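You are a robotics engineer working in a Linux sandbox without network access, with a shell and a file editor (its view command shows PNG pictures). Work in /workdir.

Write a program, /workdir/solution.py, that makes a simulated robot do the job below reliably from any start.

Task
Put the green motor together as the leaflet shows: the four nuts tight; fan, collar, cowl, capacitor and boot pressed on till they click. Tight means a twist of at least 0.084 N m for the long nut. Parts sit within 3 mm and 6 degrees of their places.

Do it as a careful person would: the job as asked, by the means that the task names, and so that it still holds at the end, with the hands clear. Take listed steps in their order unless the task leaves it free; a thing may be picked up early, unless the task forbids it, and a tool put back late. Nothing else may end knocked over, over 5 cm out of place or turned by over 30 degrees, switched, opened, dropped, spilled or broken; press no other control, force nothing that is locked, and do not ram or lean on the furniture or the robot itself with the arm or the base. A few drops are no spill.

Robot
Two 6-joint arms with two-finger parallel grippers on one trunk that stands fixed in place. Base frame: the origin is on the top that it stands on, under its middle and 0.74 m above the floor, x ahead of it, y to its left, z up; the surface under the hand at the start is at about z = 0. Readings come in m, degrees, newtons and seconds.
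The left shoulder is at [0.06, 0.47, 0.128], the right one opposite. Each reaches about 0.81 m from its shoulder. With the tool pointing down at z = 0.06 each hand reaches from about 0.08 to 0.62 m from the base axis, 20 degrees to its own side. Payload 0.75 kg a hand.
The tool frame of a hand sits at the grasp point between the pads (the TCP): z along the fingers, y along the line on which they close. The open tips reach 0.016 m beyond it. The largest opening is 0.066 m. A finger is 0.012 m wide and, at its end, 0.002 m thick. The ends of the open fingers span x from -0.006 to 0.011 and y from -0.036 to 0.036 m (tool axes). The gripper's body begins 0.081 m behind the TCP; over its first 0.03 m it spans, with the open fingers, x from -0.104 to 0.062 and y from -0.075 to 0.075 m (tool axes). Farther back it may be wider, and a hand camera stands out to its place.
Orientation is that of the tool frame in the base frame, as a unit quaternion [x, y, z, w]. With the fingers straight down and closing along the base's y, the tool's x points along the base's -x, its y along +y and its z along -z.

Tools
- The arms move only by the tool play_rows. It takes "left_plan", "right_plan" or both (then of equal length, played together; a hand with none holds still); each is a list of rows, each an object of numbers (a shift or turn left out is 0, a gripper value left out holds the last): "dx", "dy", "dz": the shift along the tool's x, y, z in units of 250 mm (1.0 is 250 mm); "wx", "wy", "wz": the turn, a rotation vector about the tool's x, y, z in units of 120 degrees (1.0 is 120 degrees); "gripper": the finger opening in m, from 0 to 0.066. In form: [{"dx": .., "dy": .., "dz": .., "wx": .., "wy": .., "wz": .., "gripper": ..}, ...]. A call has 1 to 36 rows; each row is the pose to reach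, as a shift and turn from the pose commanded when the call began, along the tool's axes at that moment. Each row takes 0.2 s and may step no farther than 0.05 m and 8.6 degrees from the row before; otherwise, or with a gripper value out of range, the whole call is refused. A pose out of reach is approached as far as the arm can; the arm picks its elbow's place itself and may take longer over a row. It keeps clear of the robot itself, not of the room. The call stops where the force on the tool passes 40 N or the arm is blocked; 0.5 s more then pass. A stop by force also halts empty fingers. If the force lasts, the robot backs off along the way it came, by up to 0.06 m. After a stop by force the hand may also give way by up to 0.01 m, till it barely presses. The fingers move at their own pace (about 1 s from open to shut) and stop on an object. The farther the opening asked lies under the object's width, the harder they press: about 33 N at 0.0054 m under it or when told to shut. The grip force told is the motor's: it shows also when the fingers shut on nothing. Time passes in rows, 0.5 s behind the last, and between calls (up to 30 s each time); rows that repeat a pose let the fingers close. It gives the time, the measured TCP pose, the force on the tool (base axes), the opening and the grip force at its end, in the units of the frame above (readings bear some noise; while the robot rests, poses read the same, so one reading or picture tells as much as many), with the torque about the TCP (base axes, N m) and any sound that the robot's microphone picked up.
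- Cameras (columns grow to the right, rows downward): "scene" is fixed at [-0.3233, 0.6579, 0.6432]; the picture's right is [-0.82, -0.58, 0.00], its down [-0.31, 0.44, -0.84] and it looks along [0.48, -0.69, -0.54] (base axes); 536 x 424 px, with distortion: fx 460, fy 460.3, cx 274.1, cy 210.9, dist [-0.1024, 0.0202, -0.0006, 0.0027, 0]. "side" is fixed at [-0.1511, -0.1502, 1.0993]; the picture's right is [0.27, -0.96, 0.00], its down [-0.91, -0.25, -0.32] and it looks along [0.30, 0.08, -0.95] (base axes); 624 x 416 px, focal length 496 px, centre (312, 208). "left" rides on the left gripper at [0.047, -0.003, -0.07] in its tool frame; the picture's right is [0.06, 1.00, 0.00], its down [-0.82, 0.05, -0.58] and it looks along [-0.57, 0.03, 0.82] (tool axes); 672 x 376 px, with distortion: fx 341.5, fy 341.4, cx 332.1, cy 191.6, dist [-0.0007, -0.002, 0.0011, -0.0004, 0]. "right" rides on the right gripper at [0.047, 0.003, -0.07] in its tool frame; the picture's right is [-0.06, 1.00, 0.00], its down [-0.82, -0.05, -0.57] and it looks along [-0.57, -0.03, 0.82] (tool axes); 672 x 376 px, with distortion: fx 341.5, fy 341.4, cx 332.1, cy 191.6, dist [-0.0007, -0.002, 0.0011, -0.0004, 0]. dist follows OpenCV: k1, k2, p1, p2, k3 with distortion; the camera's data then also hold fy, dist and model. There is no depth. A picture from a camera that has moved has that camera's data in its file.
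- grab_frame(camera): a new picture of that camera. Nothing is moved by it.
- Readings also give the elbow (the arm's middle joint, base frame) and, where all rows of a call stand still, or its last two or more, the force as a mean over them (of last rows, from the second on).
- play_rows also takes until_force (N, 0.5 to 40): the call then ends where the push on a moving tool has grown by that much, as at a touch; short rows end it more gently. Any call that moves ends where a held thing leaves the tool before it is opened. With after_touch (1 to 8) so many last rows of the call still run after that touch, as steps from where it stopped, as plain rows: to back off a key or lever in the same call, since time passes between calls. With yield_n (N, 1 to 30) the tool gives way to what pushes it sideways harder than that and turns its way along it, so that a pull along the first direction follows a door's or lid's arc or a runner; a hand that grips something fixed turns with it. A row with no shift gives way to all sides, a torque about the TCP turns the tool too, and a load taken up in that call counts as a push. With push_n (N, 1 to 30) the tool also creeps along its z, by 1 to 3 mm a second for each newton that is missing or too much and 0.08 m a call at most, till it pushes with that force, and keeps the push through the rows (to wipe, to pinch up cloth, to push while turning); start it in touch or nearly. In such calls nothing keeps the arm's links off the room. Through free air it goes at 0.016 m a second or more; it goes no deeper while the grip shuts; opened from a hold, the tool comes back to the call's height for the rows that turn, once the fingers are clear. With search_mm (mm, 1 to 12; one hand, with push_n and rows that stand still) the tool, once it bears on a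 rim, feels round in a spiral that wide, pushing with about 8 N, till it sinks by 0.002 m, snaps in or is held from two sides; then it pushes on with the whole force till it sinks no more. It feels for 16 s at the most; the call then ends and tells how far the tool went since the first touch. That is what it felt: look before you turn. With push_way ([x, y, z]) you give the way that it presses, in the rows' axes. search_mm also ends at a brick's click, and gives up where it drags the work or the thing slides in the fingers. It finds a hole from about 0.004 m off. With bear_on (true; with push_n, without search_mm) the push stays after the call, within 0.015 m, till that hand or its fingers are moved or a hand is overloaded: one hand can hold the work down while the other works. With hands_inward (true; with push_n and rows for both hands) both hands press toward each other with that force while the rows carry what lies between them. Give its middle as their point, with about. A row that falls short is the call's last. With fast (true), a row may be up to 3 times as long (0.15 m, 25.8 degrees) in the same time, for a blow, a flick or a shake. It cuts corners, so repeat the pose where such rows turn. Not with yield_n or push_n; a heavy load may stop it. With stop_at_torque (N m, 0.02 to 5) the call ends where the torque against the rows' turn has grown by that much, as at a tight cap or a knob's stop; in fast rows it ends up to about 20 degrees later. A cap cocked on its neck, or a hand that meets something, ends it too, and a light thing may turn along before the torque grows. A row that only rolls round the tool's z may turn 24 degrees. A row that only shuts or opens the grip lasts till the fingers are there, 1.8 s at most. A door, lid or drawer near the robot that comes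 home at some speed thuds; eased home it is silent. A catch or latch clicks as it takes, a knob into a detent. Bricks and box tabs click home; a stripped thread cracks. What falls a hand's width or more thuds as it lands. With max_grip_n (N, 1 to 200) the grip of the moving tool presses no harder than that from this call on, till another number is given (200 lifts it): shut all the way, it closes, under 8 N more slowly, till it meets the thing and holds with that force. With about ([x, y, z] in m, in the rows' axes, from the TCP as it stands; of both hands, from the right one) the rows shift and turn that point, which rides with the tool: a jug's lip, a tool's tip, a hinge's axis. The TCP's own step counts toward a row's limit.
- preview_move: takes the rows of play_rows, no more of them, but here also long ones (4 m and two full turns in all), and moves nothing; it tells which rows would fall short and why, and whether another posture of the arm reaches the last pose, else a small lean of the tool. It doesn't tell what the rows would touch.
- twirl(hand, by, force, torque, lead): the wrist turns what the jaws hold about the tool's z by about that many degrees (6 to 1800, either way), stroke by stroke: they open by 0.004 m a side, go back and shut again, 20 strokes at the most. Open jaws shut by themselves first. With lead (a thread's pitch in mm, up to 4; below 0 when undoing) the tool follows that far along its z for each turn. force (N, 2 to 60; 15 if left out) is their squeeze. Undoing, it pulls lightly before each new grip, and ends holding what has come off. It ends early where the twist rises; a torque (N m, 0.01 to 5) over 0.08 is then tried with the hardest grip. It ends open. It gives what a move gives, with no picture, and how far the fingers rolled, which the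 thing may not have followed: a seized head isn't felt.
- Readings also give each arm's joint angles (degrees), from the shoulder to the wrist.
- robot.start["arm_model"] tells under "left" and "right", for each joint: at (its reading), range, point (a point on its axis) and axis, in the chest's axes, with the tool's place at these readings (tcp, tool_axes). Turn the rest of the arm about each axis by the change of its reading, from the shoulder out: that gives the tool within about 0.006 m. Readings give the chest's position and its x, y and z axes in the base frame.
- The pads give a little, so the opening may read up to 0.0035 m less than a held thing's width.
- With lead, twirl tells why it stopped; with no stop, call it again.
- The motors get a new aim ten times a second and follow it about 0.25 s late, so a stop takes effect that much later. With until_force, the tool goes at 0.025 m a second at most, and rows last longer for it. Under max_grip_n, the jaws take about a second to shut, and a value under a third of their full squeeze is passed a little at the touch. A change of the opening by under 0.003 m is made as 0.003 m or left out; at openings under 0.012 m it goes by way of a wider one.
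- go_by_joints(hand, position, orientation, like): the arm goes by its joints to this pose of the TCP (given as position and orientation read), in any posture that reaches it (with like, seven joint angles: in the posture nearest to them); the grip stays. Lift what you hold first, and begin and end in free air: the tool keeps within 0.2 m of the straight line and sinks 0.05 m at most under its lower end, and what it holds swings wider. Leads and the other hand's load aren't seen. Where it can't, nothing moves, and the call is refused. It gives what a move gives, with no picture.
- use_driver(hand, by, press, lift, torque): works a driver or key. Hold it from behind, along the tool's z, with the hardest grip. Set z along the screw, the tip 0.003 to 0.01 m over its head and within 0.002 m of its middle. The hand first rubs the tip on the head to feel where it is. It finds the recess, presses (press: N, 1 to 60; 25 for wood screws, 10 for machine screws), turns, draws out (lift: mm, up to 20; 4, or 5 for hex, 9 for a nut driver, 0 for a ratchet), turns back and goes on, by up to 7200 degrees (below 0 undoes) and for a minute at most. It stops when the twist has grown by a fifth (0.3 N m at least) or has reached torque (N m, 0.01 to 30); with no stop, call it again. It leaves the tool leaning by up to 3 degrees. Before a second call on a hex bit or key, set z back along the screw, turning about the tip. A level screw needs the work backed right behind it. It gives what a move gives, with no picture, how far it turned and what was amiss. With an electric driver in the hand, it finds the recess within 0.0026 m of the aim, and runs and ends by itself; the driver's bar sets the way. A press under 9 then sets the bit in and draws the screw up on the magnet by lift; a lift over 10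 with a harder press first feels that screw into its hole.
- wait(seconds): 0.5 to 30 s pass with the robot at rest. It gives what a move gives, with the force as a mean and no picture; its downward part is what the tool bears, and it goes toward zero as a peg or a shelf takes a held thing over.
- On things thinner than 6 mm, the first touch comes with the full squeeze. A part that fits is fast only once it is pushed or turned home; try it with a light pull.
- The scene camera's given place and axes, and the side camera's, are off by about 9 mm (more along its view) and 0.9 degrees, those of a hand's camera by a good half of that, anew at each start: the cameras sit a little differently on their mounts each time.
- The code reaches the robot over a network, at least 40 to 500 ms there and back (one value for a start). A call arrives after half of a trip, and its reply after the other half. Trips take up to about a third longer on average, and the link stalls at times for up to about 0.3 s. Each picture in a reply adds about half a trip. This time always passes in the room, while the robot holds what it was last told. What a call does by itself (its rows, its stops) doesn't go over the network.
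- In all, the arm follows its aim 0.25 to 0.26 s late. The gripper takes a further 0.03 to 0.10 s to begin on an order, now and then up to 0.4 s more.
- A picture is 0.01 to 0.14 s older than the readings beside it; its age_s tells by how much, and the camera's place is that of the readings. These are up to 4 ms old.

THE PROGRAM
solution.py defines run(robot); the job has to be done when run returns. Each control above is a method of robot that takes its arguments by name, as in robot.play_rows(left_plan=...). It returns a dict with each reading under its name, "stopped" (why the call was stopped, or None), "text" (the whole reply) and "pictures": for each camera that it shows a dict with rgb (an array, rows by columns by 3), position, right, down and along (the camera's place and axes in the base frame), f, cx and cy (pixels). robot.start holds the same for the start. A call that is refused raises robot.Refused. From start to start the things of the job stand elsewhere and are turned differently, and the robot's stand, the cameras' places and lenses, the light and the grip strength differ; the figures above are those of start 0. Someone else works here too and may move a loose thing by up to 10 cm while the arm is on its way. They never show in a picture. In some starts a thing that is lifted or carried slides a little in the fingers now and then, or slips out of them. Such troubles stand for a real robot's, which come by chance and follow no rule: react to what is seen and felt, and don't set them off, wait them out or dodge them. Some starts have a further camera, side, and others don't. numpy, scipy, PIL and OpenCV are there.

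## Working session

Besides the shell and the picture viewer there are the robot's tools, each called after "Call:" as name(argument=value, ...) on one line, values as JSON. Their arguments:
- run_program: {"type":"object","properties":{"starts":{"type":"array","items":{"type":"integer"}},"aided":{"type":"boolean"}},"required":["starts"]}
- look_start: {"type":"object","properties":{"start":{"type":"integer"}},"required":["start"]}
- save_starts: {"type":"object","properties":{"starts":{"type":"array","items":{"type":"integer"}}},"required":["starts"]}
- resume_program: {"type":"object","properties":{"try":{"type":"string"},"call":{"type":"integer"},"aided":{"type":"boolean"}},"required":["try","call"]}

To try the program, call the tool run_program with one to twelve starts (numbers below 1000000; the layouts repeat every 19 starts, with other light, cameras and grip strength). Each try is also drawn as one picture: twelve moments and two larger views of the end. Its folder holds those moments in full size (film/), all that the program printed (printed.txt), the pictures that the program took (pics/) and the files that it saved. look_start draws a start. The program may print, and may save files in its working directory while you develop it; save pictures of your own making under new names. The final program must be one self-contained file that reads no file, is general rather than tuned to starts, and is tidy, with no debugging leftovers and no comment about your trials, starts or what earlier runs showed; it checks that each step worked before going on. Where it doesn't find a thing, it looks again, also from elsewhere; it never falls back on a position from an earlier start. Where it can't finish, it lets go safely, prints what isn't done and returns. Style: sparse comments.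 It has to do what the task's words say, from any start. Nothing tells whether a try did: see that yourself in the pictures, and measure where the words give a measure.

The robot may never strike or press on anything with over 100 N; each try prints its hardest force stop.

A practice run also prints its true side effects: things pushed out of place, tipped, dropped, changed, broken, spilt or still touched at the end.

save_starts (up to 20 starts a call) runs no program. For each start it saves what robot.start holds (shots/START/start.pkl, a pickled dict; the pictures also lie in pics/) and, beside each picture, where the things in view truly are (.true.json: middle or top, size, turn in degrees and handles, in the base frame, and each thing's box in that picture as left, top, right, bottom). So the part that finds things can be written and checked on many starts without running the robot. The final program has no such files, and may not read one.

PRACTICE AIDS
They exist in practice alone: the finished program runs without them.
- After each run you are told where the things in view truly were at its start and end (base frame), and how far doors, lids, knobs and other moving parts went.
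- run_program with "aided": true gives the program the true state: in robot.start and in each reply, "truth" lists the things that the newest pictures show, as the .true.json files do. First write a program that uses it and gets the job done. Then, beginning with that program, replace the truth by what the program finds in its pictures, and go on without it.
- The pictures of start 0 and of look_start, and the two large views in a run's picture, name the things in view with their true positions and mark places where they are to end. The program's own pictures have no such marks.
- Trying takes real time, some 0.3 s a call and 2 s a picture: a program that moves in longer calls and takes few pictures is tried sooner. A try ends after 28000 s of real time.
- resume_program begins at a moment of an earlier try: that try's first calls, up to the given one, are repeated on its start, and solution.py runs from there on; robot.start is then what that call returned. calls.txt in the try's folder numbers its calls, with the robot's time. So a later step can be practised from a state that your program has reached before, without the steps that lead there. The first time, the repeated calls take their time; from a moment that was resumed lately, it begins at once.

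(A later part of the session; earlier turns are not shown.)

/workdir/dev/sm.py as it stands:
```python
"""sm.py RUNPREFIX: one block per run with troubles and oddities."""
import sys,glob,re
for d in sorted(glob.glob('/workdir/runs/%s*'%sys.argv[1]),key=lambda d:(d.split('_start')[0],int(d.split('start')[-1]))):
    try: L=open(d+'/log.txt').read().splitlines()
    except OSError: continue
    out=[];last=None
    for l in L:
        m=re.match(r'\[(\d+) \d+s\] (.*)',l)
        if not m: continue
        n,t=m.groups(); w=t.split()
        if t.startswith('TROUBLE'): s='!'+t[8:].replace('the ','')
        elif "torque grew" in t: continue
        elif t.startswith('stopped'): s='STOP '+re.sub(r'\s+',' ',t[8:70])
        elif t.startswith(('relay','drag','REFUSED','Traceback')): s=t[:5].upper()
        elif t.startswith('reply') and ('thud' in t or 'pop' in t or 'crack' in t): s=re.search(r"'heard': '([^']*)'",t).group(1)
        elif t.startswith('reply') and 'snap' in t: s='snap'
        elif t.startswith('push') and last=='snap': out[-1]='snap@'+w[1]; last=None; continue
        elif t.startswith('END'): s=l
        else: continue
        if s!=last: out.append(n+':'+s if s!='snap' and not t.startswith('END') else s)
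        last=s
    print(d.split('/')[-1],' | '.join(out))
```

Call:
run_program(starts=[56,57,58,59,60,61,62,63,64,66,69,72], aided=true)

```text
start 56: the program ran to its end; ended at 1259 s after 799 calls; force stops 0; side effects: none; picture: runs/030_start56/film.png
truly, at the start (base frame, m): cleaned rotor middle [0.18, 0.155, 0.091], turned -90.0 degrees; white grease slinger middle [-0.06, 0.075, 0.004], turned -106.0 degrees; sealed motor bearing middle [0.005, 0.144, 0.004], turned -61.0 degrees; green end shield middle [0.162, 0.283, 0.012], turned -56.0 degrees; black dust seal middle [-0.043, -0.141, 0.004], turned -90.0 degrees; brass spacer middle [-0.03, -0.209, 0.004], turned -89.0 degrees; long nut middle [0.048, 0.251, 0.007], turned -90.0 degrees; long nut middle [-0.046, 0.241, 0.007], turned -76.0 degrees; long nut middle [-0.052, 0.204, 0.007], turned -105.0 degrees; long nut middle [-0.008, 0.284, 0.007], turned -90.0 degrees; yellow cooling fan middle [0.073, -0.217, 0.011], turned -97.0 degrees; red fan collar middle [-0.029, -0.279, 0.005], turned -121.0 degrees; black fan cowl middle [0.309, -0.289, 0.034], turned -62.0 degrees; white motor capacitor middle [0.189, -0.161, 0.028], turned -68.0 degrees; blue capacitor boot middle [0.069, -0.32, 0.008], turned -103.0 degrees; stripped grey stator middle [0.51, 0.44, 0.024], turned -70.0 degrees
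truly, at the end (base frame, m): cleaned rotor middle [0.14, -0.02, 0.097], turned -99.0 degrees; white grease slinger middle [0.14, -0.02, 0.11], turned 132.0 degrees; sealed motor bearing middle [0.14, -0.02, 0.118], turned -6.0 degrees; green end shield middle [0.14, -0.02, 0.118], turned -90.0 degrees; black dust seal middle [0.14, -0.02, 0.134], turned -151.0 degrees; brass spacer middle [0.14, -0.02, 0.142], turned -120.0 degrees; long nut middle [0.1, -0.06, 0.122], turned -19.0 degrees; long nut middle [0.18, -0.06, 0.122], turned -31.0 degrees; long nut middle [0.18, 0.02, 0.122], turned 18.0 degrees; long nut middle [0.1, 0.02, 0.122], turned 16.0 degrees; yellow cooling fan middle [0.14, -0.02, 0.158], turned -101.0 degrees; red fan collar middle [0.14, -0.02, 0.173], turned -154.0 degrees; black fan cowl middle [0.14, -0.02, 0.149], turned -18.0 degrees; white motor capacitor middle [0.14, -0.094, 0.082], turned -46.0 degrees; blue capacitor boot middle [0.14, -0.094, 0.107], turned -97.0 degrees; winding wire coil middle [0.5, -0.4, 0.009], turned -70.0 degrees
The motor is put together.

start 57: the program ran to its end; ended at 1387 s after 985 calls; force stops 0; side effects: none; picture: runs/030_start57/film.png
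truly, at the start (base frame, m): cleaned rotor middle [0.18, 0.155, 0.091], turned -90.0 degrees; white grease slinger middle [0.033, 0.115, 0.004], turned -114.0 degrees; sealed motor bearing middle [0.105, 0.096, 0.004], turned -101.0 degrees; green end shield middle [0.226, 0.321, 0.012], turned -85.0 degrees; black dust seal middle [-0.016, -0.101, 0.004], turned -105.0 degrees; brass spacer middle [-0.076, -0.132, 0.004], turned -65.0 degrees; long nut middle [0.143, 0.234, 0.007], turned -99.0 degrees; long nut middle [0.044, 0.288, 0.007], turned -93.0 degrees; long nut middle [-0.03, 0.096, 0.007], turned -67.0 degrees; long nut middle [0.091, 0.324, 0.007], turned -66.0 degrees; yellow cooling fan middle [0.087, -0.143, 0.011], turned -81.0 degrees; red fan collar middle [0.011, -0.345, 0.005], turned -126.0 degrees; black fan cowl middle [0.232, -0.315, 0.034], turned -112.0 degrees; white motor capacitor middle [0.208, -0.155, 0.028], turned -60.0 degrees; blue capacitor boot middle [0.083, -0.271, 0.008], turned -61.0 degrees; winding wire coil middle [0.5, -0.4, 0.009], turned -70.0 degrees
truly, at the end (base frame, m): cleaned rotor middle [0.14, -0.02, 0.097], turned -99.0 degrees; white grease slinger middle [0.14, -0.02, 0.11], turned -135.0 degrees; sealed motor bearing middle [0.14, -0.02, 0.118], turned -132.0 degrees; green end shield middle [0.14, -0.02, 0.118], turned 0.0 degrees; black dust seal middle [0.14, -0.02, 0.134], turned 90.0 degrees; brass spacer middle [0.14, -0.02, 0.142], turned -92.0 degrees; long nut middle [0.18, 0.02, 0.122], turned -63.0 degrees; long nut middle [0.1, 0.02, 0.122], turned -54.0 degrees; long nut middle [0.1, -0.06, 0.122], turned 30.0 degrees; long nut middle [0.18, -0.06, 0.122], turned -53.0 degrees;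 yellow cooling fan middle [0.14, -0.02, 0.158], turned -89.0 degrees; red fan collar middle [0.14, -0.02, 0.173], turned 158.0 degrees; black fan cowl middle [0.14, -0.02, 0.149], turned -71.0 degrees; white motor capacitor middle [0.14, -0.094, 0.082], turned -39.0 degrees; blue capacitor boot middle [0.14, -0.094, 0.107], turned -53.0 degrees; winding wire coil middle [0.5, -0.4, 0.009], turned -70.0 degrees
The motor is put together.

start 58: the program ran to its end; ended at 1275 s after 840 calls; force stops 0; side effects: none; picture: runs/030_start58/film.png
truly, at the start (base frame, m): cleaned rotor middle [0.18, 0.155, 0.091], turned -90.0 degrees; white grease slinger middle [0.148, 0.079, 0.004], turned -64.0 degrees; sealed motor bearing middle [-0.071, 0.076, 0.004], turned -93.0 degrees; green end shield middle [0.238, 0.256, 0.012], turned -88.0 degrees; black dust seal middle [0.014, -0.246, 0.004], turned -95.0 degrees; brass spacer middle [-0.022, -0.286, 0.004], turned -115.0 degrees; long nut middle [0.16, 0.233, 0.007], turned -52.0 degrees; long nut middle [-0.032, 0.155, 0.007], turned -63.0 degrees; long nut middle [0.122, 0.126, 0.007], turned -110.0 degrees; long nut middle [0.128, 0.164, 0.007], turned -124.0 degrees; yellow cooling fan middle [0.027, -0.11, 0.011], turned -96.0 degrees; red fan collar middle [0.079, -0.176, 0.005], turned -93.0 degrees; black fan cowl middle [0.207, -0.363, 0.034], turned -65.0 degrees; white motor capacitor middle [0.171, -0.179, 0.028], turned -71.0 degrees; blue capacitor boot middle [0.07, -0.266, 0.008], turned -118.0 degrees; stripped grey stator middle [0.51, 0.44, 0.024], turned -70.0 degrees
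truly, at the end (base frame, m): cleaned rotor middle [0.14, -0.02, 0.097], turned -99.0 degrees; white grease slinger middle [0.14, -0.02, 0.11], turned -62.0 degrees; sealed motor bearing middle [0.14, -0.02, 0.118], turned 150.0 degrees; green end shield middle [0.14, -0.02, 0.118], turned -90.0 degrees; brass spacer middle [0.14, -0.02, 0.142], turned -155.0 degrees; long nut middle [0.18, 0.02, 0.122], turned 1.0 degrees; long nut middle [0.1, -0.06, 0.122], turned 40.0 degrees; long nut middle [0.1, 0.02, 0.122], turned -140.0 degrees; long nut middle [0.18, -0.06, 0.122], turned 41.0 degrees; yellow cooling fan middle [0.14, -0.02, 0.158], turned -70.0 degrees; red fan collar middle [0.14, -0.02, 0.173], turned -124.0 degrees; black fan cowl middle [0.14, -0.02, 0.149], turned -21.0 degrees; white motor capacitor middle [0.14, -0.094, 0.082], turned -51.0 degrees; blue capacitor boot middle [0.14, -0.094, 0.107], turned -112.0 degrees; motor leaflet middle [0.375, -0.058, 0.133], turned -86.0 degrees; winding wire coil middle [0.5, -0.4, 0.009], turned -70.0 degrees
The motor is put together.

start 59: the program ran to its end; ended at 1515 s after 1048 calls; force stops 0; side effects: none; picture: runs/030_start59/film.png
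truly, at the start (base frame, m): cleaned rotor middle [0.23, 0.155, 0.091], turned -90.0 degrees; white grease slinger middle [0.106, 0.034, 0.004], turned -86.0 degrees; sealed motor bearing middle [0.103, 0.094, 0.004], turned -84.0 degrees; green end shield middle [0.221, 0.268, 0.012], turned -81.0 degrees; black dust seal middle [0.177, -0.233, 0.004], turned -78.0 degrees; brass spacer middle [0.018, -0.136, 0.004], turned -104.0 degrees; long nut middle [0.034, 0.141, 0.007], turned -75.0 degrees; long nut middle [0.018, 0.251, 0.007], turned -108.0 degrees; long nut middle [0.091, 0.189, 0.007], turned -101.0 degrees; long nut middle [0.172, 0.347, 0.007], turned -96.0 degrees; yellow cooling fan middle [0.149, -0.137, 0.011], turned -84.0 degrees; red fan collar middle [0.113, -0.282, 0.005], turned -97.0 degrees; black fan cowl middle [0.342, -0.289, 0.034], turned -79.0 degrees; white motor capacitor middle [0.227, -0.17, 0.028], turned -97.0 degrees; blue capacitor boot middle [0.199, -0.335, 0.008], turned -118.0 degrees; motor leaflet middle [0.413, 0.052, 0.133], turned -85.0 degrees
truly, at the end (base frame, m): cleaned rotor middle [0.19, -0.02, 0.097], turned -112.0 degrees; white grease slinger middle [0.19, -0.021, 0.11], turned -73.0 degrees; sealed motor bearing middle [0.19, -0.02, 0.118], turned -72.0 degrees; green end shield middle [0.19, -0.021, 0.118], turned -90.0 degrees; black dust seal middle [0.19, -0.02, 0.134], turned -91.0 degrees; brass spacer middle [0.19, -0.02, 0.142], turned -75.0 degrees; long nut middle [0.15, -0.06, 0.122], turned -79.0 degrees; long nut middle [0.15, 0.02, 0.122], turned -60.0 degrees; long nut middle [0.23, 0.02, 0.122], turned -40.0 degrees; long nut middle [0.23, -0.06, 0.122], turned -31.0 degrees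; yellow cooling fan middle [0.19, -0.02, 0.158], turned -89.0 degrees; red fan collar middle [0.19, -0.02, 0.173], turned -95.0 degrees; black fan cowl middle [0.19, -0.021, 0.149], turned -36.0 degrees; white motor capacitor middle [0.19, -0.094, 0.082], turned -67.0 degrees; blue capacitor boot middle [0.19, -0.094, 0.107], turned -71.0 degrees; motor leaflet middle [0.413, 0.052, 0.133], turned -85.0 degrees
The motor is put together.

start 60: the program ran to its end; ended at 1471 s after 981 calls; force stops 0; side effects: none; picture: runs/030_start60/film.png
truly, at the start (base frame, m): cleaned rotor middle [0.23, 0.155, 0.091], turned -90.0 degrees; white grease slinger middle [0.132, 0.089, 0.004], turned -59.0 degrees; sealed motor bearing middle [0.047, 0.075, 0.004], turned -68.0 degrees; green end shield middle [0.325, 0.285, 0.012], turned -113.0 degrees; black dust seal middle [0.131, -0.221, 0.004], turned -89.0 degrees; brass spacer middle [0.176, -0.25, 0.004], turned -58.0 degrees; long nut middle [0.005, 0.161, 0.007], turned -99.0 degrees; long nut middle [0.018, 0.293, 0.007], turned -61.0 degrees; long nut middle [0.184, 0.101, 0.007], turned -71.0 degrees; long nut middle [0.174, 0.224, 0.007], turned -73.0 degrees; yellow cooling fan middle [0.133, -0.13, 0.011], turned -94.0 degrees; black fan cowl middle [0.292, -0.288, 0.034], turned -96.0 degrees; white motor capacitor middle [0.249, -0.13, 0.028], turned -66.0 degrees; blue capacitor boot middle [0.156, -0.332, 0.008], turned -87.0 degrees; stripped grey stator middle [0.56, 0.44, 0.024], turned -70.0 degrees; scrap tray middle [0.22, 0.65, 0.013], turned -90.0 degrees
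truly, at the end (base frame, m): cleaned rotor middle [0.19, -0.02, 0.097], turned -111.0 degrees; white grease slinger middle [0.19, -0.02, 0.11], turned 41.0 degrees; sealed motor bearing middle [0.19, -0.02, 0.118], turned -9.0 degrees; green end shield middle [0.19, -0.021, 0.118], turned 180.0 degrees; black dust seal middle [0.19, -0.02, 0.134], turned -96.0 degrees; long nut middle [0.23, 0.02, 0.122], turned 17.0 degrees; long nut middle [0.23, -0.06, 0.122], turned 155.0 degrees; long nut middle [0.15, -0.06, 0.122], turned 157.0 degrees; long nut middle [0.15, 0.02, 0.122], turned -62.0 degrees; yellow cooling fan middle [0.19, -0.02, 0.158], turned -89.0 degrees; black fan cowl middle [0.19, -0.021, 0.149], turned -61.0 degrees; white motor capacitor middle [0.19, -0.094, 0.082], turned -45.0 degrees; blue capacitor boot middle [0.19, -0.094, 0.107], turned -50.0 degrees; motor leaflet middle [0.468, -0.057, 0.133], turned -90.0 degrees; winding wire coil middle [0.55, -0.4, 0.009], turned -70.0 degrees; scrap tray middle [0.22, 0.65, 0.013], turned -90.0 degrees
The motor is put together.

start 61: the program ran to its end; ended at 1470 s after 850 calls; force stops 0; side effects: none; picture: runs/030_start61/film.png
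truly, at the start (base frame, m): cleaned rotor middle [0.18, 0.155, 0.091], turned -90.0 degrees; white grease slinger middle [0.077, 0.16, 0.004], turned -106.0 degrees; sealed motor bearing middle [0.085, 0.07, 0.004], turned -60.0 degrees; green end shield middle [0.212, 0.298, 0.012], turned -78.0 degrees; black dust seal middle [-0.005, -0.127, 0.004], turned -87.0 degrees; long nut middle [0.014, 0.186, 0.007], turned -84.0 degrees; long nut middle [0.189, 0.215, 0.007], turned -98.0 degrees; long nut middle [0.02, 0.142, 0.007], turned -94.0 degrees; long nut middle [0.035, 0.304, 0.007], turned -57.0 degrees; yellow cooling fan middle [0.183, -0.175, 0.011], turned -81.0 degrees; red fan collar middle [0.053, -0.292, 0.005], turned -88.0 degrees; black fan cowl middle [0.261, -0.328, 0.034], turned -119.0 degrees; white motor capacitor middle [0.292, -0.179, 0.028], turned -89.0 degrees; blue capacitor boot middle [0.071, -0.231, 0.008], turned -53.0 degrees; stripped grey stator middle [0.51, 0.44, 0.024], turned -70.0 degrees; winding wire coil middle [0.5, -0.4, 0.009], turned -70.0 degrees
truly, at the end (base frame, m): cleaned rotor middle [0.14, -0.02, 0.097], turned -100.0 degrees; white grease slinger middle [0.14, -0.02, 0.11], turned -108.0 degrees; sealed motor bearing middle [0.14, -0.02, 0.118], turned -54.0 degrees; green end shield middle [0.139, -0.02, 0.118], turned -90.0 degrees; black dust seal middle [0.14, -0.02, 0.134], turned -179.0 degrees; long nut middle [0.18, 0.02, 0.122], turned 19.0 degrees; long nut middle [0.18, -0.06, 0.122], turned -94.0 degrees; long nut middle [0.1, -0.06, 0.122], turned 26.0 degrees; long nut middle [0.1, 0.02, 0.122], turned 5.0 degrees; yellow cooling fan middle [0.14, -0.02, 0.158], turned -62.0 degrees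; red fan collar middle [0.14, -0.02, 0.173], turned -77.0 degrees; black fan cowl middle [0.139, -0.02, 0.149], turned -79.0 degrees; white motor capacitor middle [0.14, -0.094, 0.082], turned -57.0 degrees; blue capacitor boot middle [0.14, -0.094, 0.107], turned -46.0 degrees; winding wire coil middle [0.5, -0.4, 0.009], turned -70.0 degrees; stripped grey stator middle [0.51, 0.44, 0.024], turned -70.0 degrees
The motor is put together.

start 62: the program ran to its end; ended at 1807 s after 660 calls; force stops 0; side effects: none; picture: runs/030_start62/film.png
truly, at the start (base frame, m): cleaned rotor middle [0.18, 0.155, 0.091], turned -90.0 degrees; white grease slinger middle [0.046, 0.09, 0.004], turned -101.0 degrees; sealed motor bearing middle [-0.008, 0.145, 0.004], turned -72.0 degrees; green end shield middle [0.167, 0.254, 0.012], turned -95.0 degrees; black dust seal middle [-0.025, -0.084, 0.004], turned -82.0 degrees; brass spacer middle [0.046, -0.126, 0.004], turned -56.0 degrees; long nut middle [0.047, 0.185, 0.007], turned -104.0 degrees; long nut middle [-0.042, 0.241, 0.007], turned -57.0 degrees; long nut middle [-0.077, 0.132, 0.007], turned -118.0 degrees; long nut middle [0.008, 0.247, 0.007], turned -63.0 degrees; yellow cooling fan middle [0.153, -0.151, 0.011], turned -91.0 degrees; red fan collar middle [0.007, -0.242, 0.005], turned -119.0 degrees; black fan cowl middle [0.211, -0.339, 0.034], turned -58.0 degrees; white motor capacitor middle [0.176, -0.227, 0.028], turned -103.0 degrees; blue capacitor boot middle [0.103, -0.236, 0.008], turned -60.0 degrees; stripped grey stator middle [0.51, 0.44, 0.024], turned -70.0 degrees
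truly, at the end (base frame, m): cleaned rotor middle [0.14, -0.02, 0.097], turned -100.0 degrees; white grease slinger middle [0.14, -0.02, 0.11], turned -110.0 degrees; sealed motor bearing middle [0.14, -0.02, 0.118], turned -21.0 degrees; green end shield middle [0.14, -0.02, 0.118], turned -90.0 degrees; black dust seal middle [0.118, -0.042, 0.122], turned -142.0 degrees; brass spacer middle [0.046, -0.126, 0.004], turned -56.0 degrees; long nut middle [0.18, 0.02, 0.122], turned -41.0 degrees; long nut middle [0.1, 0.02, 0.122], turned 5.0 degrees; long nut middle [0.18, -0.06, 0.122], turned -82.0 degrees; long nut middle [0.1, -0.06, 0.122], turned -21.0 degrees; yellow cooling fan middle [0.153, -0.151, 0.011], turned -91.0 degrees; red fan collar middle [0.007, -0.242, 0.005], turned -119.0 degrees; black fan cowl middle [0.211, -0.339, 0.034], turned -58.0 degrees; white motor capacitor middle [0.176, -0.227, 0.028], turned -103.0 degrees; blue capacitor boot middle [0.103, -0.236, 0.008], turned -60.0 degrees; winding wire coil middle [0.5, -0.4, 0.009], turned -70.0 degrees
Stopped: the dust seal was not found
Not done: dust seal, spacer, fan, collar, cowl, capacitor, boot

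start 63: the program ran to its end; ended at 1721 s after 995 calls; force stops 0; side effects: none; picture: runs/030_start63/film.png
truly, at the start (base frame, m): cleaned rotor middle [0.23, 0.155, 0.091], turned -90.0 degrees; white grease slinger middle [0.086, 0.028, 0.004], turned -81.0 degrees; sealed motor bearing middle [0.178, 0.095, 0.004], turned -102.0 degrees; green end shield middle [0.202, 0.315, 0.012], turned -96.0 degrees; black dust seal middle [0.026, -0.167, 0.004], turned -130.0 degrees; brass spacer middle [0.135, -0.207, 0.004], turned -56.0 degrees; long nut middle [0.04, 0.087, 0.007], turned -77.0 degrees; long nut middle [0.056, 0.172, 0.007], turned -97.0 degrees; long nut middle [0.019, 0.173, 0.007], turned -126.0 degrees; long nut middle [0.102, 0.206, 0.007], turned -74.0 degrees; yellow cooling fan middle [0.264, -0.229, 0.011], turned -108.0 degrees; red fan collar middle [0.187, -0.215, 0.005], turned -79.0 degrees; black fan cowl middle [0.241, -0.36, 0.034], turned -53.0 degrees; white motor capacitor middle [0.124, -0.131, 0.028], turned -116.0 degrees; blue capacitor boot middle [0.139, -0.3, 0.008], turned -115.0 degrees; winding wire coil middle [0.55, -0.4, 0.009], turned -70.0 degrees
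truly, at the end (base frame, m): cleaned rotor middle [0.19, -0.02, 0.097], turned -112.0 degrees; white grease slinger middle [0.19, -0.02, 0.11], turned -55.0 degrees; sealed motor bearing middle [0.19, -0.02, 0.118], turned -63.0 degrees; green end shield middle [0.19, -0.02, 0.118], turned -90.0 degrees; black dust seal middle [0.19, -0.02, 0.134], turned -163.0 degrees; brass spacer middle [0.19, -0.02, 0.142], turned -67.0 degrees; long nut middle [0.15, 0.02, 0.122], turned -114.0 degrees; long nut middle [0.15, -0.06, 0.122], turned -82.0 degrees; long nut middle [0.23, 0.02, 0.122], turned 16.0 degrees; long nut middle [0.23, -0.06, 0.122], turned 151.0 degrees; yellow cooling fan middle [0.19, -0.02, 0.158], turned -80.0 degrees; red fan collar middle [0.19, -0.02, 0.173], turned -71.0 degrees; black fan cowl middle [0.19, -0.02, 0.149], turned -106.0 degrees; white motor capacitor middle [0.19, -0.094, 0.082], turned -134.0 degrees; blue capacitor boot middle [0.19, -0.094, 0.107], turned -87.0 degrees; motor leaflet middle [0.436, -0.05, 0.133], turned -88.0 degrees
The motor is put together.

start 64: the program ran to its end; ended at 1477 s after 951 calls; force stops 0; side effects: none; picture: runs/030_start64/film.png
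truly, at the start (base frame, m): cleaned rotor middle [0.23, 0.105, 0.091], turned -90.0 degrees; white grease slinger middle [0.233, 0.032, 0.004], turned -103.0 degrees; sealed motor bearing middle [0.046, 0.085, 0.004], turned -62.0 degrees; green end shield middle [0.268, 0.221, 0.012], turned -63.0 degrees; black dust seal middle [0.064, -0.232, 0.004], turned -96.0 degrees; brass spacer middle [0.138, -0.289, 0.004], turned -67.0 degrees; long nut middle [0.173, 0.112, 0.007], turned -92.0 degrees; long nut middle [0.088, 0.134, 0.007], turned -94.0 degrees; long nut middle [0.1, 0.036, 0.007], turned -62.0 degrees; long nut middle [0.046, 0.248, 0.007], turned -104.0 degrees; yellow cooling fan middle [0.041, -0.149, 0.011], turned -114.0 degrees; red fan collar middle [0.032, -0.319, 0.005], turned -80.0 degrees; black fan cowl middle [0.257, -0.348, 0.034], turned -68.0 degrees; white motor capacitor middle [0.195, -0.187, 0.028], turned -125.0 degrees; blue capacitor boot middle [0.222, -0.248, 0.008], turned -91.0 degrees; motor leaflet middle [0.476, 0.021, 0.133], turned -82.0 degrees
truly, at the end (base frame, m): cleaned rotor middle [0.19, -0.07, 0.097], turned -90.0 degrees; white grease slinger middle [0.19, -0.071, 0.11], turned -97.0 degrees; green end shield middle [0.19, -0.071, 0.118], turned -90.0 degrees; black dust seal middle [0.19, -0.07, 0.134], turned -116.0 degrees; brass spacer middle [0.19, -0.07, 0.142], turned -67.0 degrees; long nut middle [0.23, -0.03, 0.122], turned -134.0 degrees; long nut middle [0.15, -0.03, 0.122], turned -63.0 degrees; long nut middle [0.15, -0.11, 0.122], turned 48.0 degrees; long nut middle [0.23, -0.11, 0.122], turned -22.0 degrees; yellow cooling fan middle [0.19, -0.07, 0.158], turned -137.0 degrees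; red fan collar middle [0.19, -0.07, 0.173], turned -78.0 degrees; black fan cowl middle [0.19, -0.071, 0.149], turned -26.0 degrees; white motor capacitor middle [0.19, -0.144, 0.082], turned -122.0 degrees; blue capacitor boot middle [0.19, -0.144, 0.107], turned -62.0 degrees; scrap tray middle [0.22, 0.6, 0.013], turned -90.0 degrees; rusty seal middle [0.09, 0.59, 0.009], turned -90.0 degrees
The motor is put together.

start 66: the program ran to its end; ended at 1421 s after 862 calls; force stops 0; side effects: none; picture: runs/030_start66/film.png
truly, at the start (base frame, m): cleaned rotor middle [0.18, 0.155, 0.091], turned -90.0 degrees; white grease slinger middle [0.2, 0.068, 0.004], turned -100.0 degrees; sealed motor bearing middle [0.135, 0.103, 0.004], turned -84.0 degrees; green end shield middle [0.159, 0.262, 0.012], turned -124.0 degrees; black dust seal middle [-0.024, -0.075, 0.004], turned -67.0 degrees; long nut middle [0.074, 0.098, 0.007], turned -64.0 degrees; long nut middle [-0.028, 0.164, 0.007], turned -60.0 degrees; long nut middle [-0.005, 0.13, 0.007], turned -103.0 degrees; long nut middle [0.067, 0.308, 0.007], turned -77.0 degrees; yellow cooling fan middle [0.133, -0.156, 0.011], turned -64.0 degrees; red fan collar middle [0.054, -0.206, 0.005], turned -57.0 degrees; black fan cowl middle [0.214, -0.313, 0.034], turned -67.0 degrees; white motor capacitor middle [0.243, -0.172, 0.028], turned -83.0 degrees; blue capacitor boot middle [0.001, -0.26, 0.008], turned -81.0 degrees; stripped grey stator middle [0.51, 0.44, 0.024], turned -70.0 degrees; winding wire coil middle [0.5, -0.4, 0.009], turned -70.0 degrees
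truly, at the end (base frame, m): cleaned rotor middle [0.14, -0.02, 0.097], turned -99.0 degrees; white grease slinger middle [0.14, -0.02, 0.11], turned -117.0 degrees; sealed motor bearing middle [0.14, -0.02, 0.118], turned -31.0 degrees; green end shield middle [0.14, -0.02, 0.118], turned -180.0 degrees; black dust seal middle [0.14, -0.02, 0.134], turned -67.0 degrees; brass spacer middle [0.14, -0.02, 0.142], turned -152.0 degrees; long nut middle [0.1, 0.02, 0.122], turned -86.0 degrees; long nut middle [0.1, -0.06, 0.122], turned -19.0 degrees; long nut middle [0.18, 0.02, 0.122], turned -101.0 degrees; long nut middle [0.18, -0.06, 0.122], turned -48.0 degrees; yellow cooling fan middle [0.14, -0.02, 0.158], turned -65.0 degrees; red fan collar middle [0.14, -0.02, 0.173], turned -67.0 degrees; black fan cowl middle [0.14, -0.02, 0.149], turned 0.0 degrees; white motor capacitor middle [0.14, -0.094, 0.082], turned -53.0 degrees; blue capacitor boot middle [0.14, -0.094, 0.107], turned -84.0 degrees; motor leaflet middle [0.407, 0.092, 0.133], turned -95.0 degrees
The motor is put together.

start 69: the program ran to its end; ended at 1541 s after 1158 calls; force stops 1, the hardest at 43 N; side effects: none; picture: runs/030_start69/film.png
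truly, at the start (base frame, m): cleaned rotor middle [0.18, 0.155, 0.091], turned -90.0 degrees; white grease slinger middle [0.095, 0.072, 0.004], turned -105.0 degrees; sealed motor bearing middle [0.038, 0.093, 0.004], turned -99.0 degrees; green end shield middle [0.178, 0.283, 0.012], turned -103.0 degrees; black dust seal middle [-0.052, -0.091, 0.004], turned -81.0 degrees; brass spacer middle [-0.012, -0.108, 0.004], turned -76.0 degrees; long nut middle [0.08, 0.234, 0.007], turned -91.0 degrees; long nut middle [0.079, 0.313, 0.007], turned -69.0 degrees; long nut middle [-0.07, 0.167, 0.007], turned -57.0 degrees; long nut middle [0.023, 0.187, 0.007], turned -69.0 degrees; yellow cooling fan middle [0.194, -0.149, 0.011], turned -79.0 degrees; red fan collar middle [0.022, -0.342, 0.005], turned -122.0 degrees; black fan cowl middle [0.302, -0.263, 0.034], turned -92.0 degrees; white motor capacitor middle [0.1, -0.119, 0.028], turned -74.0 degrees; blue capacitor boot middle [0.124, -0.258, 0.008], turned -92.0 degrees; motor leaflet middle [0.413, 0.107, 0.133], turned -79.0 degrees
truly, at the end (base frame, m): cleaned rotor middle [0.14, -0.02, 0.097], turned -98.0 degrees; white grease slinger middle [0.14, -0.02, 0.11], turned -104.0 degrees; sealed motor bearing middle [0.14, -0.02, 0.118], turned -59.0 degrees; green end shield middle [0.14, -0.02, 0.118], turned -90.0 degrees; black dust seal middle [0.14, -0.02, 0.134], turned 93.0 degrees; brass spacer middle [0.14, -0.02, 0.142], turned -127.0 degrees; long nut middle [0.18, 0.02, 0.122], turned -48.0 degrees; long nut middle [0.18, -0.06, 0.122], turned -81.0 degrees; long nut middle [0.1, 0.02, 0.122], turned -4.0 degrees; long nut middle [0.1, -0.06, 0.122], turned -21.0 degrees; yellow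 cooling fan middle [0.14, -0.02, 0.158], turned -153.0 degrees; red fan collar middle [0.14, -0.02, 0.173], turned -50.0 degrees; black fan cowl middle [0.14, -0.02, 0.149], turned -72.0 degrees; white motor capacitor middle [0.14, -0.094, 0.082], turned -60.0 degrees; blue capacitor boot middle [0.14, -0.094, 0.107], turned -74.0 degrees; motor leaflet middle [0.413, 0.107, 0.133], turned -79.0 degrees
The motor is put together.

start 72: the program ran to its end; ended at 1469 s after 673 calls; force stops 0; side effects: none; picture: runs/030_start72/film.png
truly, at the start (base frame, m): cleaned rotor middle [0.23, 0.105, 0.091], turned -90.0 degrees; white grease slinger middle [0.105, 0.054, 0.004], turned -102.0 degrees; sealed motor bearing middle [-0.012, 0.092, 0.004], turned -88.0 degrees; green end shield middle [0.21, 0.266, 0.012], turned -54.0 degrees; black dust seal middle [0.06, -0.167, 0.004], turned -79.0 degrees; brass spacer middle [-0.002, -0.273, 0.004], turned -58.0 degrees; long nut middle [0.003, 0.168, 0.007], turned -91.0 degrees; long nut middle [0.028, 0.108, 0.007], turned -94.0 degrees; long nut middle [0.052, 0.188, 0.007], turned -77.0 degrees; long nut middle [0.118, 0.293, 0.007], turned -67.0 degrees; yellow cooling fan middle [0.207, -0.283, 0.011], turned -100.0 degrees; red fan collar middle [0.109, -0.334, 0.005], turned -113.0 degrees; black fan cowl middle [0.343, -0.33, 0.034], turned -65.0 degrees; white motor capacitor middle [0.287, -0.218, 0.028], turned -58.0 degrees; blue capacitor boot middle [0.227, -0.394, 0.008], turned -92.0 degrees; motor leaflet middle [0.461, 0.064, 0.133], turned -103.0 degrees
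truly, at the end (base frame, m): cleaned rotor middle [0.19, -0.07, 0.097], turned -90.0 degrees; white grease slinger middle [0.19, -0.07, 0.11], turned -34.0 degrees; green end shield middle [0.19, -0.071, 0.118], turned -90.0 degrees; black dust seal middle [0.19, -0.07, 0.134], turned -101.0 degrees; brass spacer middle [-0.002, -0.273, 0.004], turned -58.0 degrees; long nut middle [0.15, -0.03, 0.122], turned 5.0 degrees; long nut middle [0.15, -0.11, 0.122], turned -73.0 degrees; long nut middle [0.23, -0.03, 0.122], turned -19.0 degrees; long nut middle [0.23, -0.11, 0.122], turned 154.0 degrees; yellow cooling fan middle [0.207, -0.283, 0.011], turned -100.0 degrees; red fan collar middle [0.109, -0.334, 0.005], turned -113.0 degrees; black fan cowl middle [0.343, -0.33, 0.034], turned -65.0 degrees; white motor capacitor middle [0.287, -0.218, 0.028], turned -58.0 degrees; blue capacitor boot middle [0.227, -0.394, 0.008], turned -92.0 degrees; scrap tray middle [0.22, 0.6, 0.013], turned -90.0 degrees; motor leaflet middle [0.461, 0.064, 0.133], turned -103.0 degrees
Stopped: the spacer was not found
Not done: spacer, fan, collar, cowl, capacitor, boot
```

```bash
cd /workdir; python dev/sm.py 030
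```

```text
030_start56 snap@20 | snap@25 | snap@29 | snap@20 | snap@29 | [799 1259s] END cpu 179 real 3734
030_start57 303:RELAY | snap@25 | snap@29 | snap@25 | snap@25 | snap@20 | [985 1387s] END cpu 223 real 4096
030_start58 snap@25 | snap@20 | snap@20 | snap@25 | snap@25 | [840 1275s] END cpu 181 real 3838
030_start59 118:DRAG  | 119:STOP left stopped in row 4 (left hand): the held thing left the too | 120:!left hand was stopped on its way  | 198:DRAG  | 572:RELAY | snap@25 | snap@25 | snap@29 | snap@25 | snap@25 | [1048 1515s] END cpu 245 real 4247
030_start60 247:STOP left stopped in row 13 (left hand): the held thing left the to | 247:!nut has slipped out of fingers  | 261:RELAY | snap@25 | snap@25 | snap@20 | snap@25 | snap@25 | [981 1471s] END cpu 210 real 4185
030_start61 snap@20 | snap@25 | snap@25 | snap@20 | snap@29 | [850 1470s] END cpu 217 real 4203
030_start62 417:STOP left stopped in row 8 (left hand): the held thing left the too | 417:!nut has slipped out of fingers  | 533:!dust seal is not on its place  | 601:!dust seal was not found  | [660 1807s] END cpu 613 real 4670
030_start63 169:DRAG  | 445:STOP left stopped in row 9 (left hand): the held thing left the too | 445:!nut has slipped out of fingers  | 464:RELAY | snap@25 | snap@20 | snap@25 | snap@29 | snap@29 | [995 1721s] END cpu 258 real 4690
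030_start64 275:RELAY | snap@14 | snap@29 | snap@25 | snap@29 | snap@20 | [951 1476s] END cpu 212 real 4198
030_start66 516:STOP right stopped in row 1 (right hand): the held thing left the t | snap@20 | snap@14 | snap@25 | snap@33 | snap@20 | [862 1421s] END cpu 181 real 4031
030_start69 552:RELAY | 699:!no free way for right hand  | 715:STOP right stopped in row 20 (right hand): the force on the tool pa | 716:!right hand was stopped on its way  | 754:!spacer was not where it had been  | snap@20 | snap@20 | snap@25 | snap@25 | snap@25 | [1158 1541s] END cpu 218 real 4472
030_start72 447:RELAY | 465:STOP left stopped in row 5 (left hand): the held thing left the too | 465:!nut has slipped out of fingers  | 637:!spacer was not found  | [673 1468s] END cpu 288 real 3823
```

```bash
cd /workdir; cat src/g_scene.py
```

```text
# ---------------------------------------------------------------- looking about

LOOSE = (BLOCK, ROTOR, SHIELD, COWL, FAN, BOOT, CAPACITOR, BEARING, SLINGER, SEAL, COLLAR, SPACER, NUT)


class Bench:
    """Both arms and what they know of the bench."""

    def __init__(self, robot):
        self.robot = robot
        self.world = World()
        self.arms = [Arm(robot, side, self.world.filter) for side in SIDES]
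        self.left, self.right = self.arms
        self.housing = self.cup = None
        self.lens = {}
        for kind in LOOSE + (NUT,) * 3:
            self.world.add(kind, pose(), "lost")

    def outward(self, arm, point):
        return heading(point[:2] - arm.chain.shoulder[:2])

    def park(self, arm):
        home = arm.chain.tool(arm.home)
        if norm((arm.tool - home)[:3, 3]) > 30:
            self.travel(arm, home)

    def travel(self, arm, goal, grip=None, skip=()):
        """Takes a hand to a pose round whatever is in the way."""
        other = self.arms[arm is self.left]
        if norm((other.tool - goal)[:3, 3]) < 380 and not other.held:
            self.park(other)
        stretches = Room(self.world, skip).route(arm, goal, max(arm.width, grip or 0))
        if stretches is None:
            raise Trouble("no free way for the %s hand" % arm.side)
        rows = [row for stretch in stretches for row in arm.paced(stretch, 20 if arm.load > 0.3 else 28)]
        arm.follow(rows or [arm.chain.joints(goal)], grip)

    def look(self, arm, discover=True):
        view = arm.picture()
        view.gripped = arm.held and self.feel(view)
        self.study(view, discover)
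        return view

    def feel(self, view):
        """Fits the held part in a picture, also where it has slid or swung; tells whether it was found."""
        arm, best = view.arm, None
        kind, view.screens = arm.held.kind, view.screens[:1]
        others = self.world.in_front(view, kind, arm.seen)
        pivot = inverse(arm.grip) @ pose((kind.pad, 0, TIP - 4))

        def spread_of(slip, slide, swing):
            own = variances(slip, 0.4, slip, 0.5, swing, min(swing, 5))
            return transfer(pivot) @ own @ transfer(pivot).T + variances(0, 0, slide, 0, 0, 0)

        def fitted(start, *spread):
            """A fit with its merit; a part does not climb in the fingers, and a long slide needs a clear picture."""
            fit = locate(view, kind, start, spread_of(*spread), others)
            move = view.camera[:3, :3] @ (carry(fit.place, kind.middle) - carry(arm.seen, kind.middle))
            fit.merit = fit.score * (move[2] < 6) - 0.12 * ramp(norm(move), 2, 6)
            note("feel", kind.name, spread[0], fit.score, fit.paint, step_between(arm.grip, arm.mount @ fit.place))  # dev
            return fit

        for k, spread in enumerate(((0.5, 0.4, 1), (1.2, 3, 4), (3.5, 4, 14), (2, 3, 8), (1, 1.5, 3))):
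            fit = fitted(best.place if k > 2 else arm.seen, *spread)
            if best is None or fit.merit > 0 and fit.score > best.score + (0.08 if k < 3 else 0.04):
                best = fit
            if best.score > 0.72:
                break
        for swing in (25, -25, 50, -50, 75, -75) * (best.score < 0.5 or kind is ROTOR.lying):
            fit = fitted(arm.seen @ pivot @ pose(axes=ry(swing)) @ inverse(pivot), 2, 3, 10)
            if fit.merit > 0.44 and fit.score > best.score:
                best = fit
        note_fit(view, arm.held, best)  # dev
        if best.merit > 0.44:
            arm.seen = best.place
        arm.aim(view)
        return best.merit > 0.44

    def study(self, view, discover=True):
        """Brings everything that a picture shows up to date."""
        world = self.world
        view.clutter = world.shapes(view, world.present())
        distance = lambda thing: norm(thing.middle - view.camera[:3, 3])
        for thing in sorted(world.present(), key=lambda t: distance(t) / t.kind.size):
            kind, middle = thing.kind, carry(inverse(view.camera), thing.middle)
            size = kind.size * view.focal[0] / distance(thing)
            if kind is LEAFLET or thing in view.fits or middle[2] < 20 or size < 9 or not view.inside(view.project(middle), -size):
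                continue
            loose = thing.state == "loose"
            if loose and thing.fallen and kind.twin and size > 22:
                world.either_way(view, thing)
            fit = world.match(view, thing)
            shown = fit.count > 20 and (fit.share > 0.25 or fit.count > 50)
            good = shown and (fit.support > 0.55 and fit.merit > (0.9 if thing.missed else 0.72) if loose else fit.score > 0.55)
            good = good and world.accept(view, thing, fit)
            if not good and loose and fit.share > 0.5 and size > 22:
                wide = world.match(view, thing, variances(4, 4, 2, 1, 1, 5))
                note("wide", kind.name, fit.score, wide.score, wide.merit, step_between(thing.pose, view.camera @ wide.place))  # dev
                if wide.merit > 0.95 and wide.share > 0.5:
                    world.filter.reset(thing, STANDING + variances(0, 0, 1, 0, 0, 0))
                    fit, good = wide, world.accept(view, thing, wide)
            if good:
                view.fits[thing], thing.missed = fit, False
                sight = lambda eye: unit(eye - thing.middle)
                if thing.glimpse is None or fit.merit > 0.9 and size > 13 and sight(thing.glimpse) @ sight(view.camera[:3, 3]) < 0.96:
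                    thing.glimpse, thing.last = None, thing.middle
            elif loose and fit.share > 0.8 and size > 13:
                world.miss(thing)
            if loose and shown and fit.merit < 0.95:
                view.doubts[thing] = fit.merit
            note_fit(view, thing, fit)  # dev
        if discover:
            self.find_more(view)
        note_view(self, view)  # dev

    @contextmanager
    def recall(self, view):
        """Puts an earlier picture where the arm is now known to have stood."""
        arm, now = view.arm, view.arm.q
        arm.stand(view.q)
        arm.aim(view)
        yield view
        arm.stand(now)

    def find_more(self, view):
        world = self.world
        (block,), (rotor,) = world.of(BLOCK), world.of(ROTOR)
        for fit in world.discover(view, STAND)[:1] if rotor.missed else ():
            world.put(block, BLOCK, upright(view.camera @ fit.place))
            world.accept(view, block, fit)
            world.put(rotor, ROTOR, shifted(block.pose, ROTOR_IN_BLOCK * UP), variances(2, 2, 0.3, 1, 1, 0.1))
            note("found stand", block.pose[:2, 3], fit.score, fit.paint)  # dev
        for kind in filter(self.lacking, LOOSE):
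            gone = [t for t in world.of(kind) if t.missed and t.last is not None]
            stances = ([kind] * (kind not in (BLOCK, ROTOR) or not rotor.missed) + [kind.lying] * bool(gone)
                       + [kind.inverted] * any(t.fallen for t in gone))
            found = [(fit, stance) for stance in filter(None, stances) for fit in world.discover(view, stance)]
            for fit, stance in sorted(found, key=lambda pair: -pair[0].merit):
                self.enter(view, stance, fit)

    def enter(self, view, kind, fit):
        """Books a fit as a part that is lacking, also in place of another that suits the picture less."""
        world, place = self.world, view.camera @ fit.place
        place = upright(place, world.ground(place[:3, 3]) * (kind.size < 35))
        gap = lambda thing: norm((thing.pose - place)[:2, 3])
        beaten = [t for t, merit in view.doubts.items() if gap(t) < 0.3 * (kind.width + t.kind.width) and merit < fit.merit - 0.12]
        taken = Room(world, beaten + [t for t in world.things if t.missed]).points - place[:3, 3]
        mistakes = sum(other is kind and norm(carry(place, kind.middle) - spot) < 8 for other, spot in world.decoys)
        sight = view.camera[:3, 3] - carry(place, kind.middle)
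        if unit(sight)[2] < 0.5 or kind.size * view.focal[0] / norm(sight) < (10 if kind.on_side else 8):
            return
        if fit.merit < 0.8 + 0.15 * mistakes or norm(taken[np.abs(taken[:, 2] - 10) < 8, :2], axis=1).min() < 0.3 * kind.width + 2:
            return
        for thing in beaten:
            note("beaten", thing.kind.name, view.doubts[thing])  # dev
            thing.state, thing.missed = "lost", True
        for thing in sorted((t for t in world.of(kind) if t.missed), key=lambda t: 20 if t.last is None else norm(t.last - place[:3, 3]))[:1]:
            note("found", kind.name, type(kind).__name__, place[:3, 3], heading(place[:, 0]), fit.score, fit.paint)  # dev
            world.put(thing, kind, place, glimpse=view.camera[:3, 3])
            view.doubts.pop(thing, None)
            if fit.merit < 0.95:
                view.doubts[thing] = fit.merit
            if world.accept(view, thing, fit):
                view.fits[thing] = fit

    def calibrate(self, arm):
        """Learns the errors of an arm from its fingers and from views of the housing."""
        world, views, mounted = self.world, [], 0
        for bearing, radius, level in ((77, 300, 270), (60, 300, 290), (92, 300, 290), (75, 220, 330), (75, 370, 290)):
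            self.travel(arm, arm.station(bearing, radius, level, 5), OPEN)
            view = self.lens[arm.side] = arm.picture()
            if not mounted:
                arm.mount = inverse(arm.nominal.tool(arm.q)) @ view.told
                mounted += world.calibrate_mount(view)
                arm.aim(view)
            fit = next((f for f in world.discover(view, HOUSING) if f.score > 0.66), None) if not self.housing else None
            if fit:
                place = upright(view.camera @ fit.place)
                place = place @ pose(axes=rz(-90 * round(heading(place[:, 0]) / 90)))
                self.housing = world.add(HOUSING, place, "fixed", variances(30, 30, 0.1, 0.05, 0.05, 10))
                fit = world.match(view, self.housing)
            elif self.housing:
                fit = max((world.match(view, self.housing, variances([spread] * 3, [spread / 10] * 3))
                           for spread in (0, 3, 8)), key=lambda f: f.score)
            note("first look", arm.side, mounted, fit and fit.score)  # dev
            if mounted and fit and fit.score > 0.66 and world.accept(view, self.housing, fit):
                break
        else:
            raise Trouble("the housing was not found")
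        centre = self.housing.pose[:3, 3]
        yaw = self.outward(arm, centre)
        for back, level, roll, tilt in ((75, 225, 0, 0), (45, 215, 45, 10), (45, 215, -45, 10), (125, 220, 0, 20)):
            self.travel(arm, pose(centre - around(back, yaw + roll) + level * UP, pointing(yaw + roll, tilt)))
            views.append(self.look(arm, discover=False))
        return views

    def find_cup(self, views):
        spots = [self.housing.pose @ pose(around(CUP_RADIUS, angle)) for angle in range(0, 360, 90)]
        merits = np.zeros(4)
        for view in views:
            for i, spot in enumerate(spots):
                place = inverse(view.camera) @ spot
                fit = locate(view, CUP, place, variances(0.7, 0.7, 0.7, 0.3, 0.3, 0.3), self.world.in_front(view, CUP, place))
                merits[i] += fit.count * (fit.score - 0.5)
        note("cup", merits)  # dev
        if merits.max() < 10:
            raise Trouble("the capacitor's cup was not found")
        self.cup = self.world.add(CUP, spots[merits.argmax()], "fixed")
        self.world.filter.reset(self.cup, variances(0.4, 0.4, 0.3, 0.05, 0.05, 0.05), self.housing)

    def find_leaflet(self, views):
        """Places the leaflet where its border has paper inside and something darker outside."""
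        share = np.linspace(-1, 1, 9)
        border = np.array([(210 * s, 0) for s in share[1:-1]] * 2 + [(210 * w, 130 + 110 * s) for w in (-1, 1) for s in share])
        inward = np.array([(0, 1)] * 14 + [(1, 0)] * 9 + [(-1, 0)] * 9)
        board = np.array([(0, 1, 0), unit((135, 0, 265))])

        def pixels(view, poses, own):
            flat = (own[:, 0] + 1j * own[:, 1]) * np.exp(1j * np.radians(poses[:, 2:])) + poses[:, :1] + 1j * poses[:, 1:2]
            seen = carry(inverse(view.camera), np.dstack([flat.real, flat.imag, own[:, 2] + 0 * flat.real]))
            return np.where(seen[..., 2:] > 30, view.project(seen), -9).astype(np.float32)

        def merit(poses, depth):
            total = np.zeros(len(poses))
            for view in views:
                light = ramp(view.tones[2] * (view.tones[1] < 0.3), 1.1, 1.3)
                layers = np.float32(np.dstack([light, ~view.cover(view.screens, 4)]))
                for batch in np.array_split(np.arange(len(poses)), 12):
                    inner, outer = (cv2.remap(layers, pixels(view, poses[batch], (border + by * inward) @ board), None,
                                              cv2.INTER_NEAREST) for by in (depth, -depth))
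                    total[batch] += ((inner - outer)[..., 0] * (inner * outer)[..., 1]).sum(1)
            return total

        poses = np.mgrid[220:520:10.0, -220:221:12.0, -24:25:4.0].reshape(3, -1).T
        best = poses[merit(poses, 11).argmax()]
        poses = best + np.mgrid[-16:17:2.0, -18:19:3.0, -5:5.1:1.0].reshape(3, -1).T
        merits = merit(poses, 4)
        x, y, yaw = poses[merits.argmax()]
        note("leaflet", x, y, yaw, merits.max())  # dev
        if merits.max() > 10:
            self.world.add(LEAFLET, pose((x, y, 0), rz(yaw)), "fixed")

    def survey(self):
        for arm in self.arms:
            arm.sync()
        for arm in self.arms:
            arm.follow(arm.paced(np.linspace(arm.joints, arm.home, 30)), OPEN)
        views = []
        for arm in (self.right, self.left):
            views += self.calibrate(arm)
            self.park(arm)
        for view in views:
            view.camera = view.arm.chain.tool(view.q + view.arm.deviation(view.q)) @ view.arm.mount
        self.find_cup(views)
        self.find_leaflet(views)
        for view in views:
            with self.recall(view):
                self.study(view)
        self.seek(LOOSE, views)

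    def watch(self, point, count=3, distances=(60, 110)):
        """Gives pictures of a point, each from another side."""
        used = []
        for _ in range(count):
            room, options = Room(self.world), []
            for arm, yaw, back in itertools.product(self.arms, range(0, 360, 20), distances):
                axes = pointing(yaw, 5)
                tool = pose(point - axes @ (-back / 1.6, 0, back), axes)
                if not arm.held and arm.reach(tool) is not None and room.clearance(tool, OPEN) > 12:
                    camera = tool @ arm.mount
                    hidden_share = screened([(t.kind.solids, inverse(camera) @ t.pose) for t in self.world.present()],
                                            carry(inverse(camera), point + around(14, range(0, 360, 45), 3))).mean()
                    novelty = min([abs(wrap(yaw - other)) for other in used] + [70])
                    options.append((norm((tool - arm.tool)[:3, 3]) / 5 + back / 3 + 100 * hidden_share - 2 * novelty, yaw, arm, tool))
            if not options:
                return
            _, yaw, arm, tool = min(options, key=lambda option: option[0])
            used.append(yaw)
            self.travel(arm, tool, OPEN)
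            yield self.look(arm)

    def confirm(self, thing):
        """Takes a closer look at a thing that has been seen only once."""
        for _ in self.watch(thing.middle, 2, (100, 140)):
            if thing.glimpse is None or thing.missed:
                return
        self.world.miss(thing)

    def lacking(self, kind):
        return any(thing.missed for thing in self.world.of(kind))

    def coverage(self, view, spots):
        """How well a picture would show a small thing at each of these spots."""
        seen = carry(inverse(view.camera), spots)
        pixels = view.project(seen)
        shown = view.inside(pixels, 20) & (seen[:, 2] > 50)
        mask = view.cover(view.screens + self.world.shapes(view, [t for t in self.world.present() if t.kind.height > 20]), 12)
        shown[shown] = ~mask[tuple(pixels[shown].astype(int).T[::-1])]
        return shown * ramp(norm(seen, axis=1), 460, 300) * ramp((view.camera[2, 3]) / norm(seen, axis=1), 0.55, 0.8)

    def seek(self, kinds, views=(), most=16):
        """Looks at what has been seen least of the bench till all things of these kinds are found."""
        spots = np.mgrid[-130:445:12.0, -528:529:12.0, 8:9].reshape(3, -1).T
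        unseen = np.where(cKDTree(Room.FIXED).query(spots)[0] > 15, 1.0, 0.0)
        for view in views:
            unseen *= 1 - 0.85 * self.coverage(view, spots)
        for _ in range(most):
            wanted = [kind for kind in kinds if self.lacking(kind)]
            if not wanted:
                return True
            likely = np.where((np.abs(spots[:, 1]) < 420) & (spots[:, 0] < 390), 1.0, 0.2)
            for thing in self.world.things:
                if thing.kind.base in wanted and thing.missed and thing.last is not None:
                    away = norm((spots - thing.last)[:, :2], axis=1)
                    likely += 20 * np.exp(-(away / 110) ** 4) + 4 * np.exp(-(away / 220) ** 2)
            options, room = [], Room(self.world)
            for arm in [arm for arm in self.arms if not arm.held]:
                view = copy.copy(self.lens[arm.side])
                view.screens = [(fingers(OPEN), inverse(arm.mount))]
                for bearing, radius, roll in itertools.product(range(-5, 135, 15), range(140, 540, 65), (-60, 0, 60)):
                    tool = arm.station(bearing, radius, 215 + 45 * self.lacking(ROTOR), -10, roll)
                    if arm.reach(tool) is not None and norm(tool - arm.tool) > 15 and room.clearance(tool, OPEN) > 22:
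                        view.camera = tool @ arm.mount
                        gain = (likely * unseen * self.coverage(view, spots)).sum()
                        options.append((gain / (1 + norm((tool - arm.tool)[:3, 3]) / 900), arm, tool))
            _, arm, tool = max(options, key=lambda option: option[0])
            note("seek", [k.name for k in wanted], arm.side, tool[:3, 3], _)  # dev
            self.travel(arm, tool, OPEN)
            unseen *= 1 - 0.85 * self.coverage(self.look(arm), spots)
        return False


def upright(place, level=0.0):
    return pose((*place[:2, 3], level), rz(heading(place[:, 0])))
```

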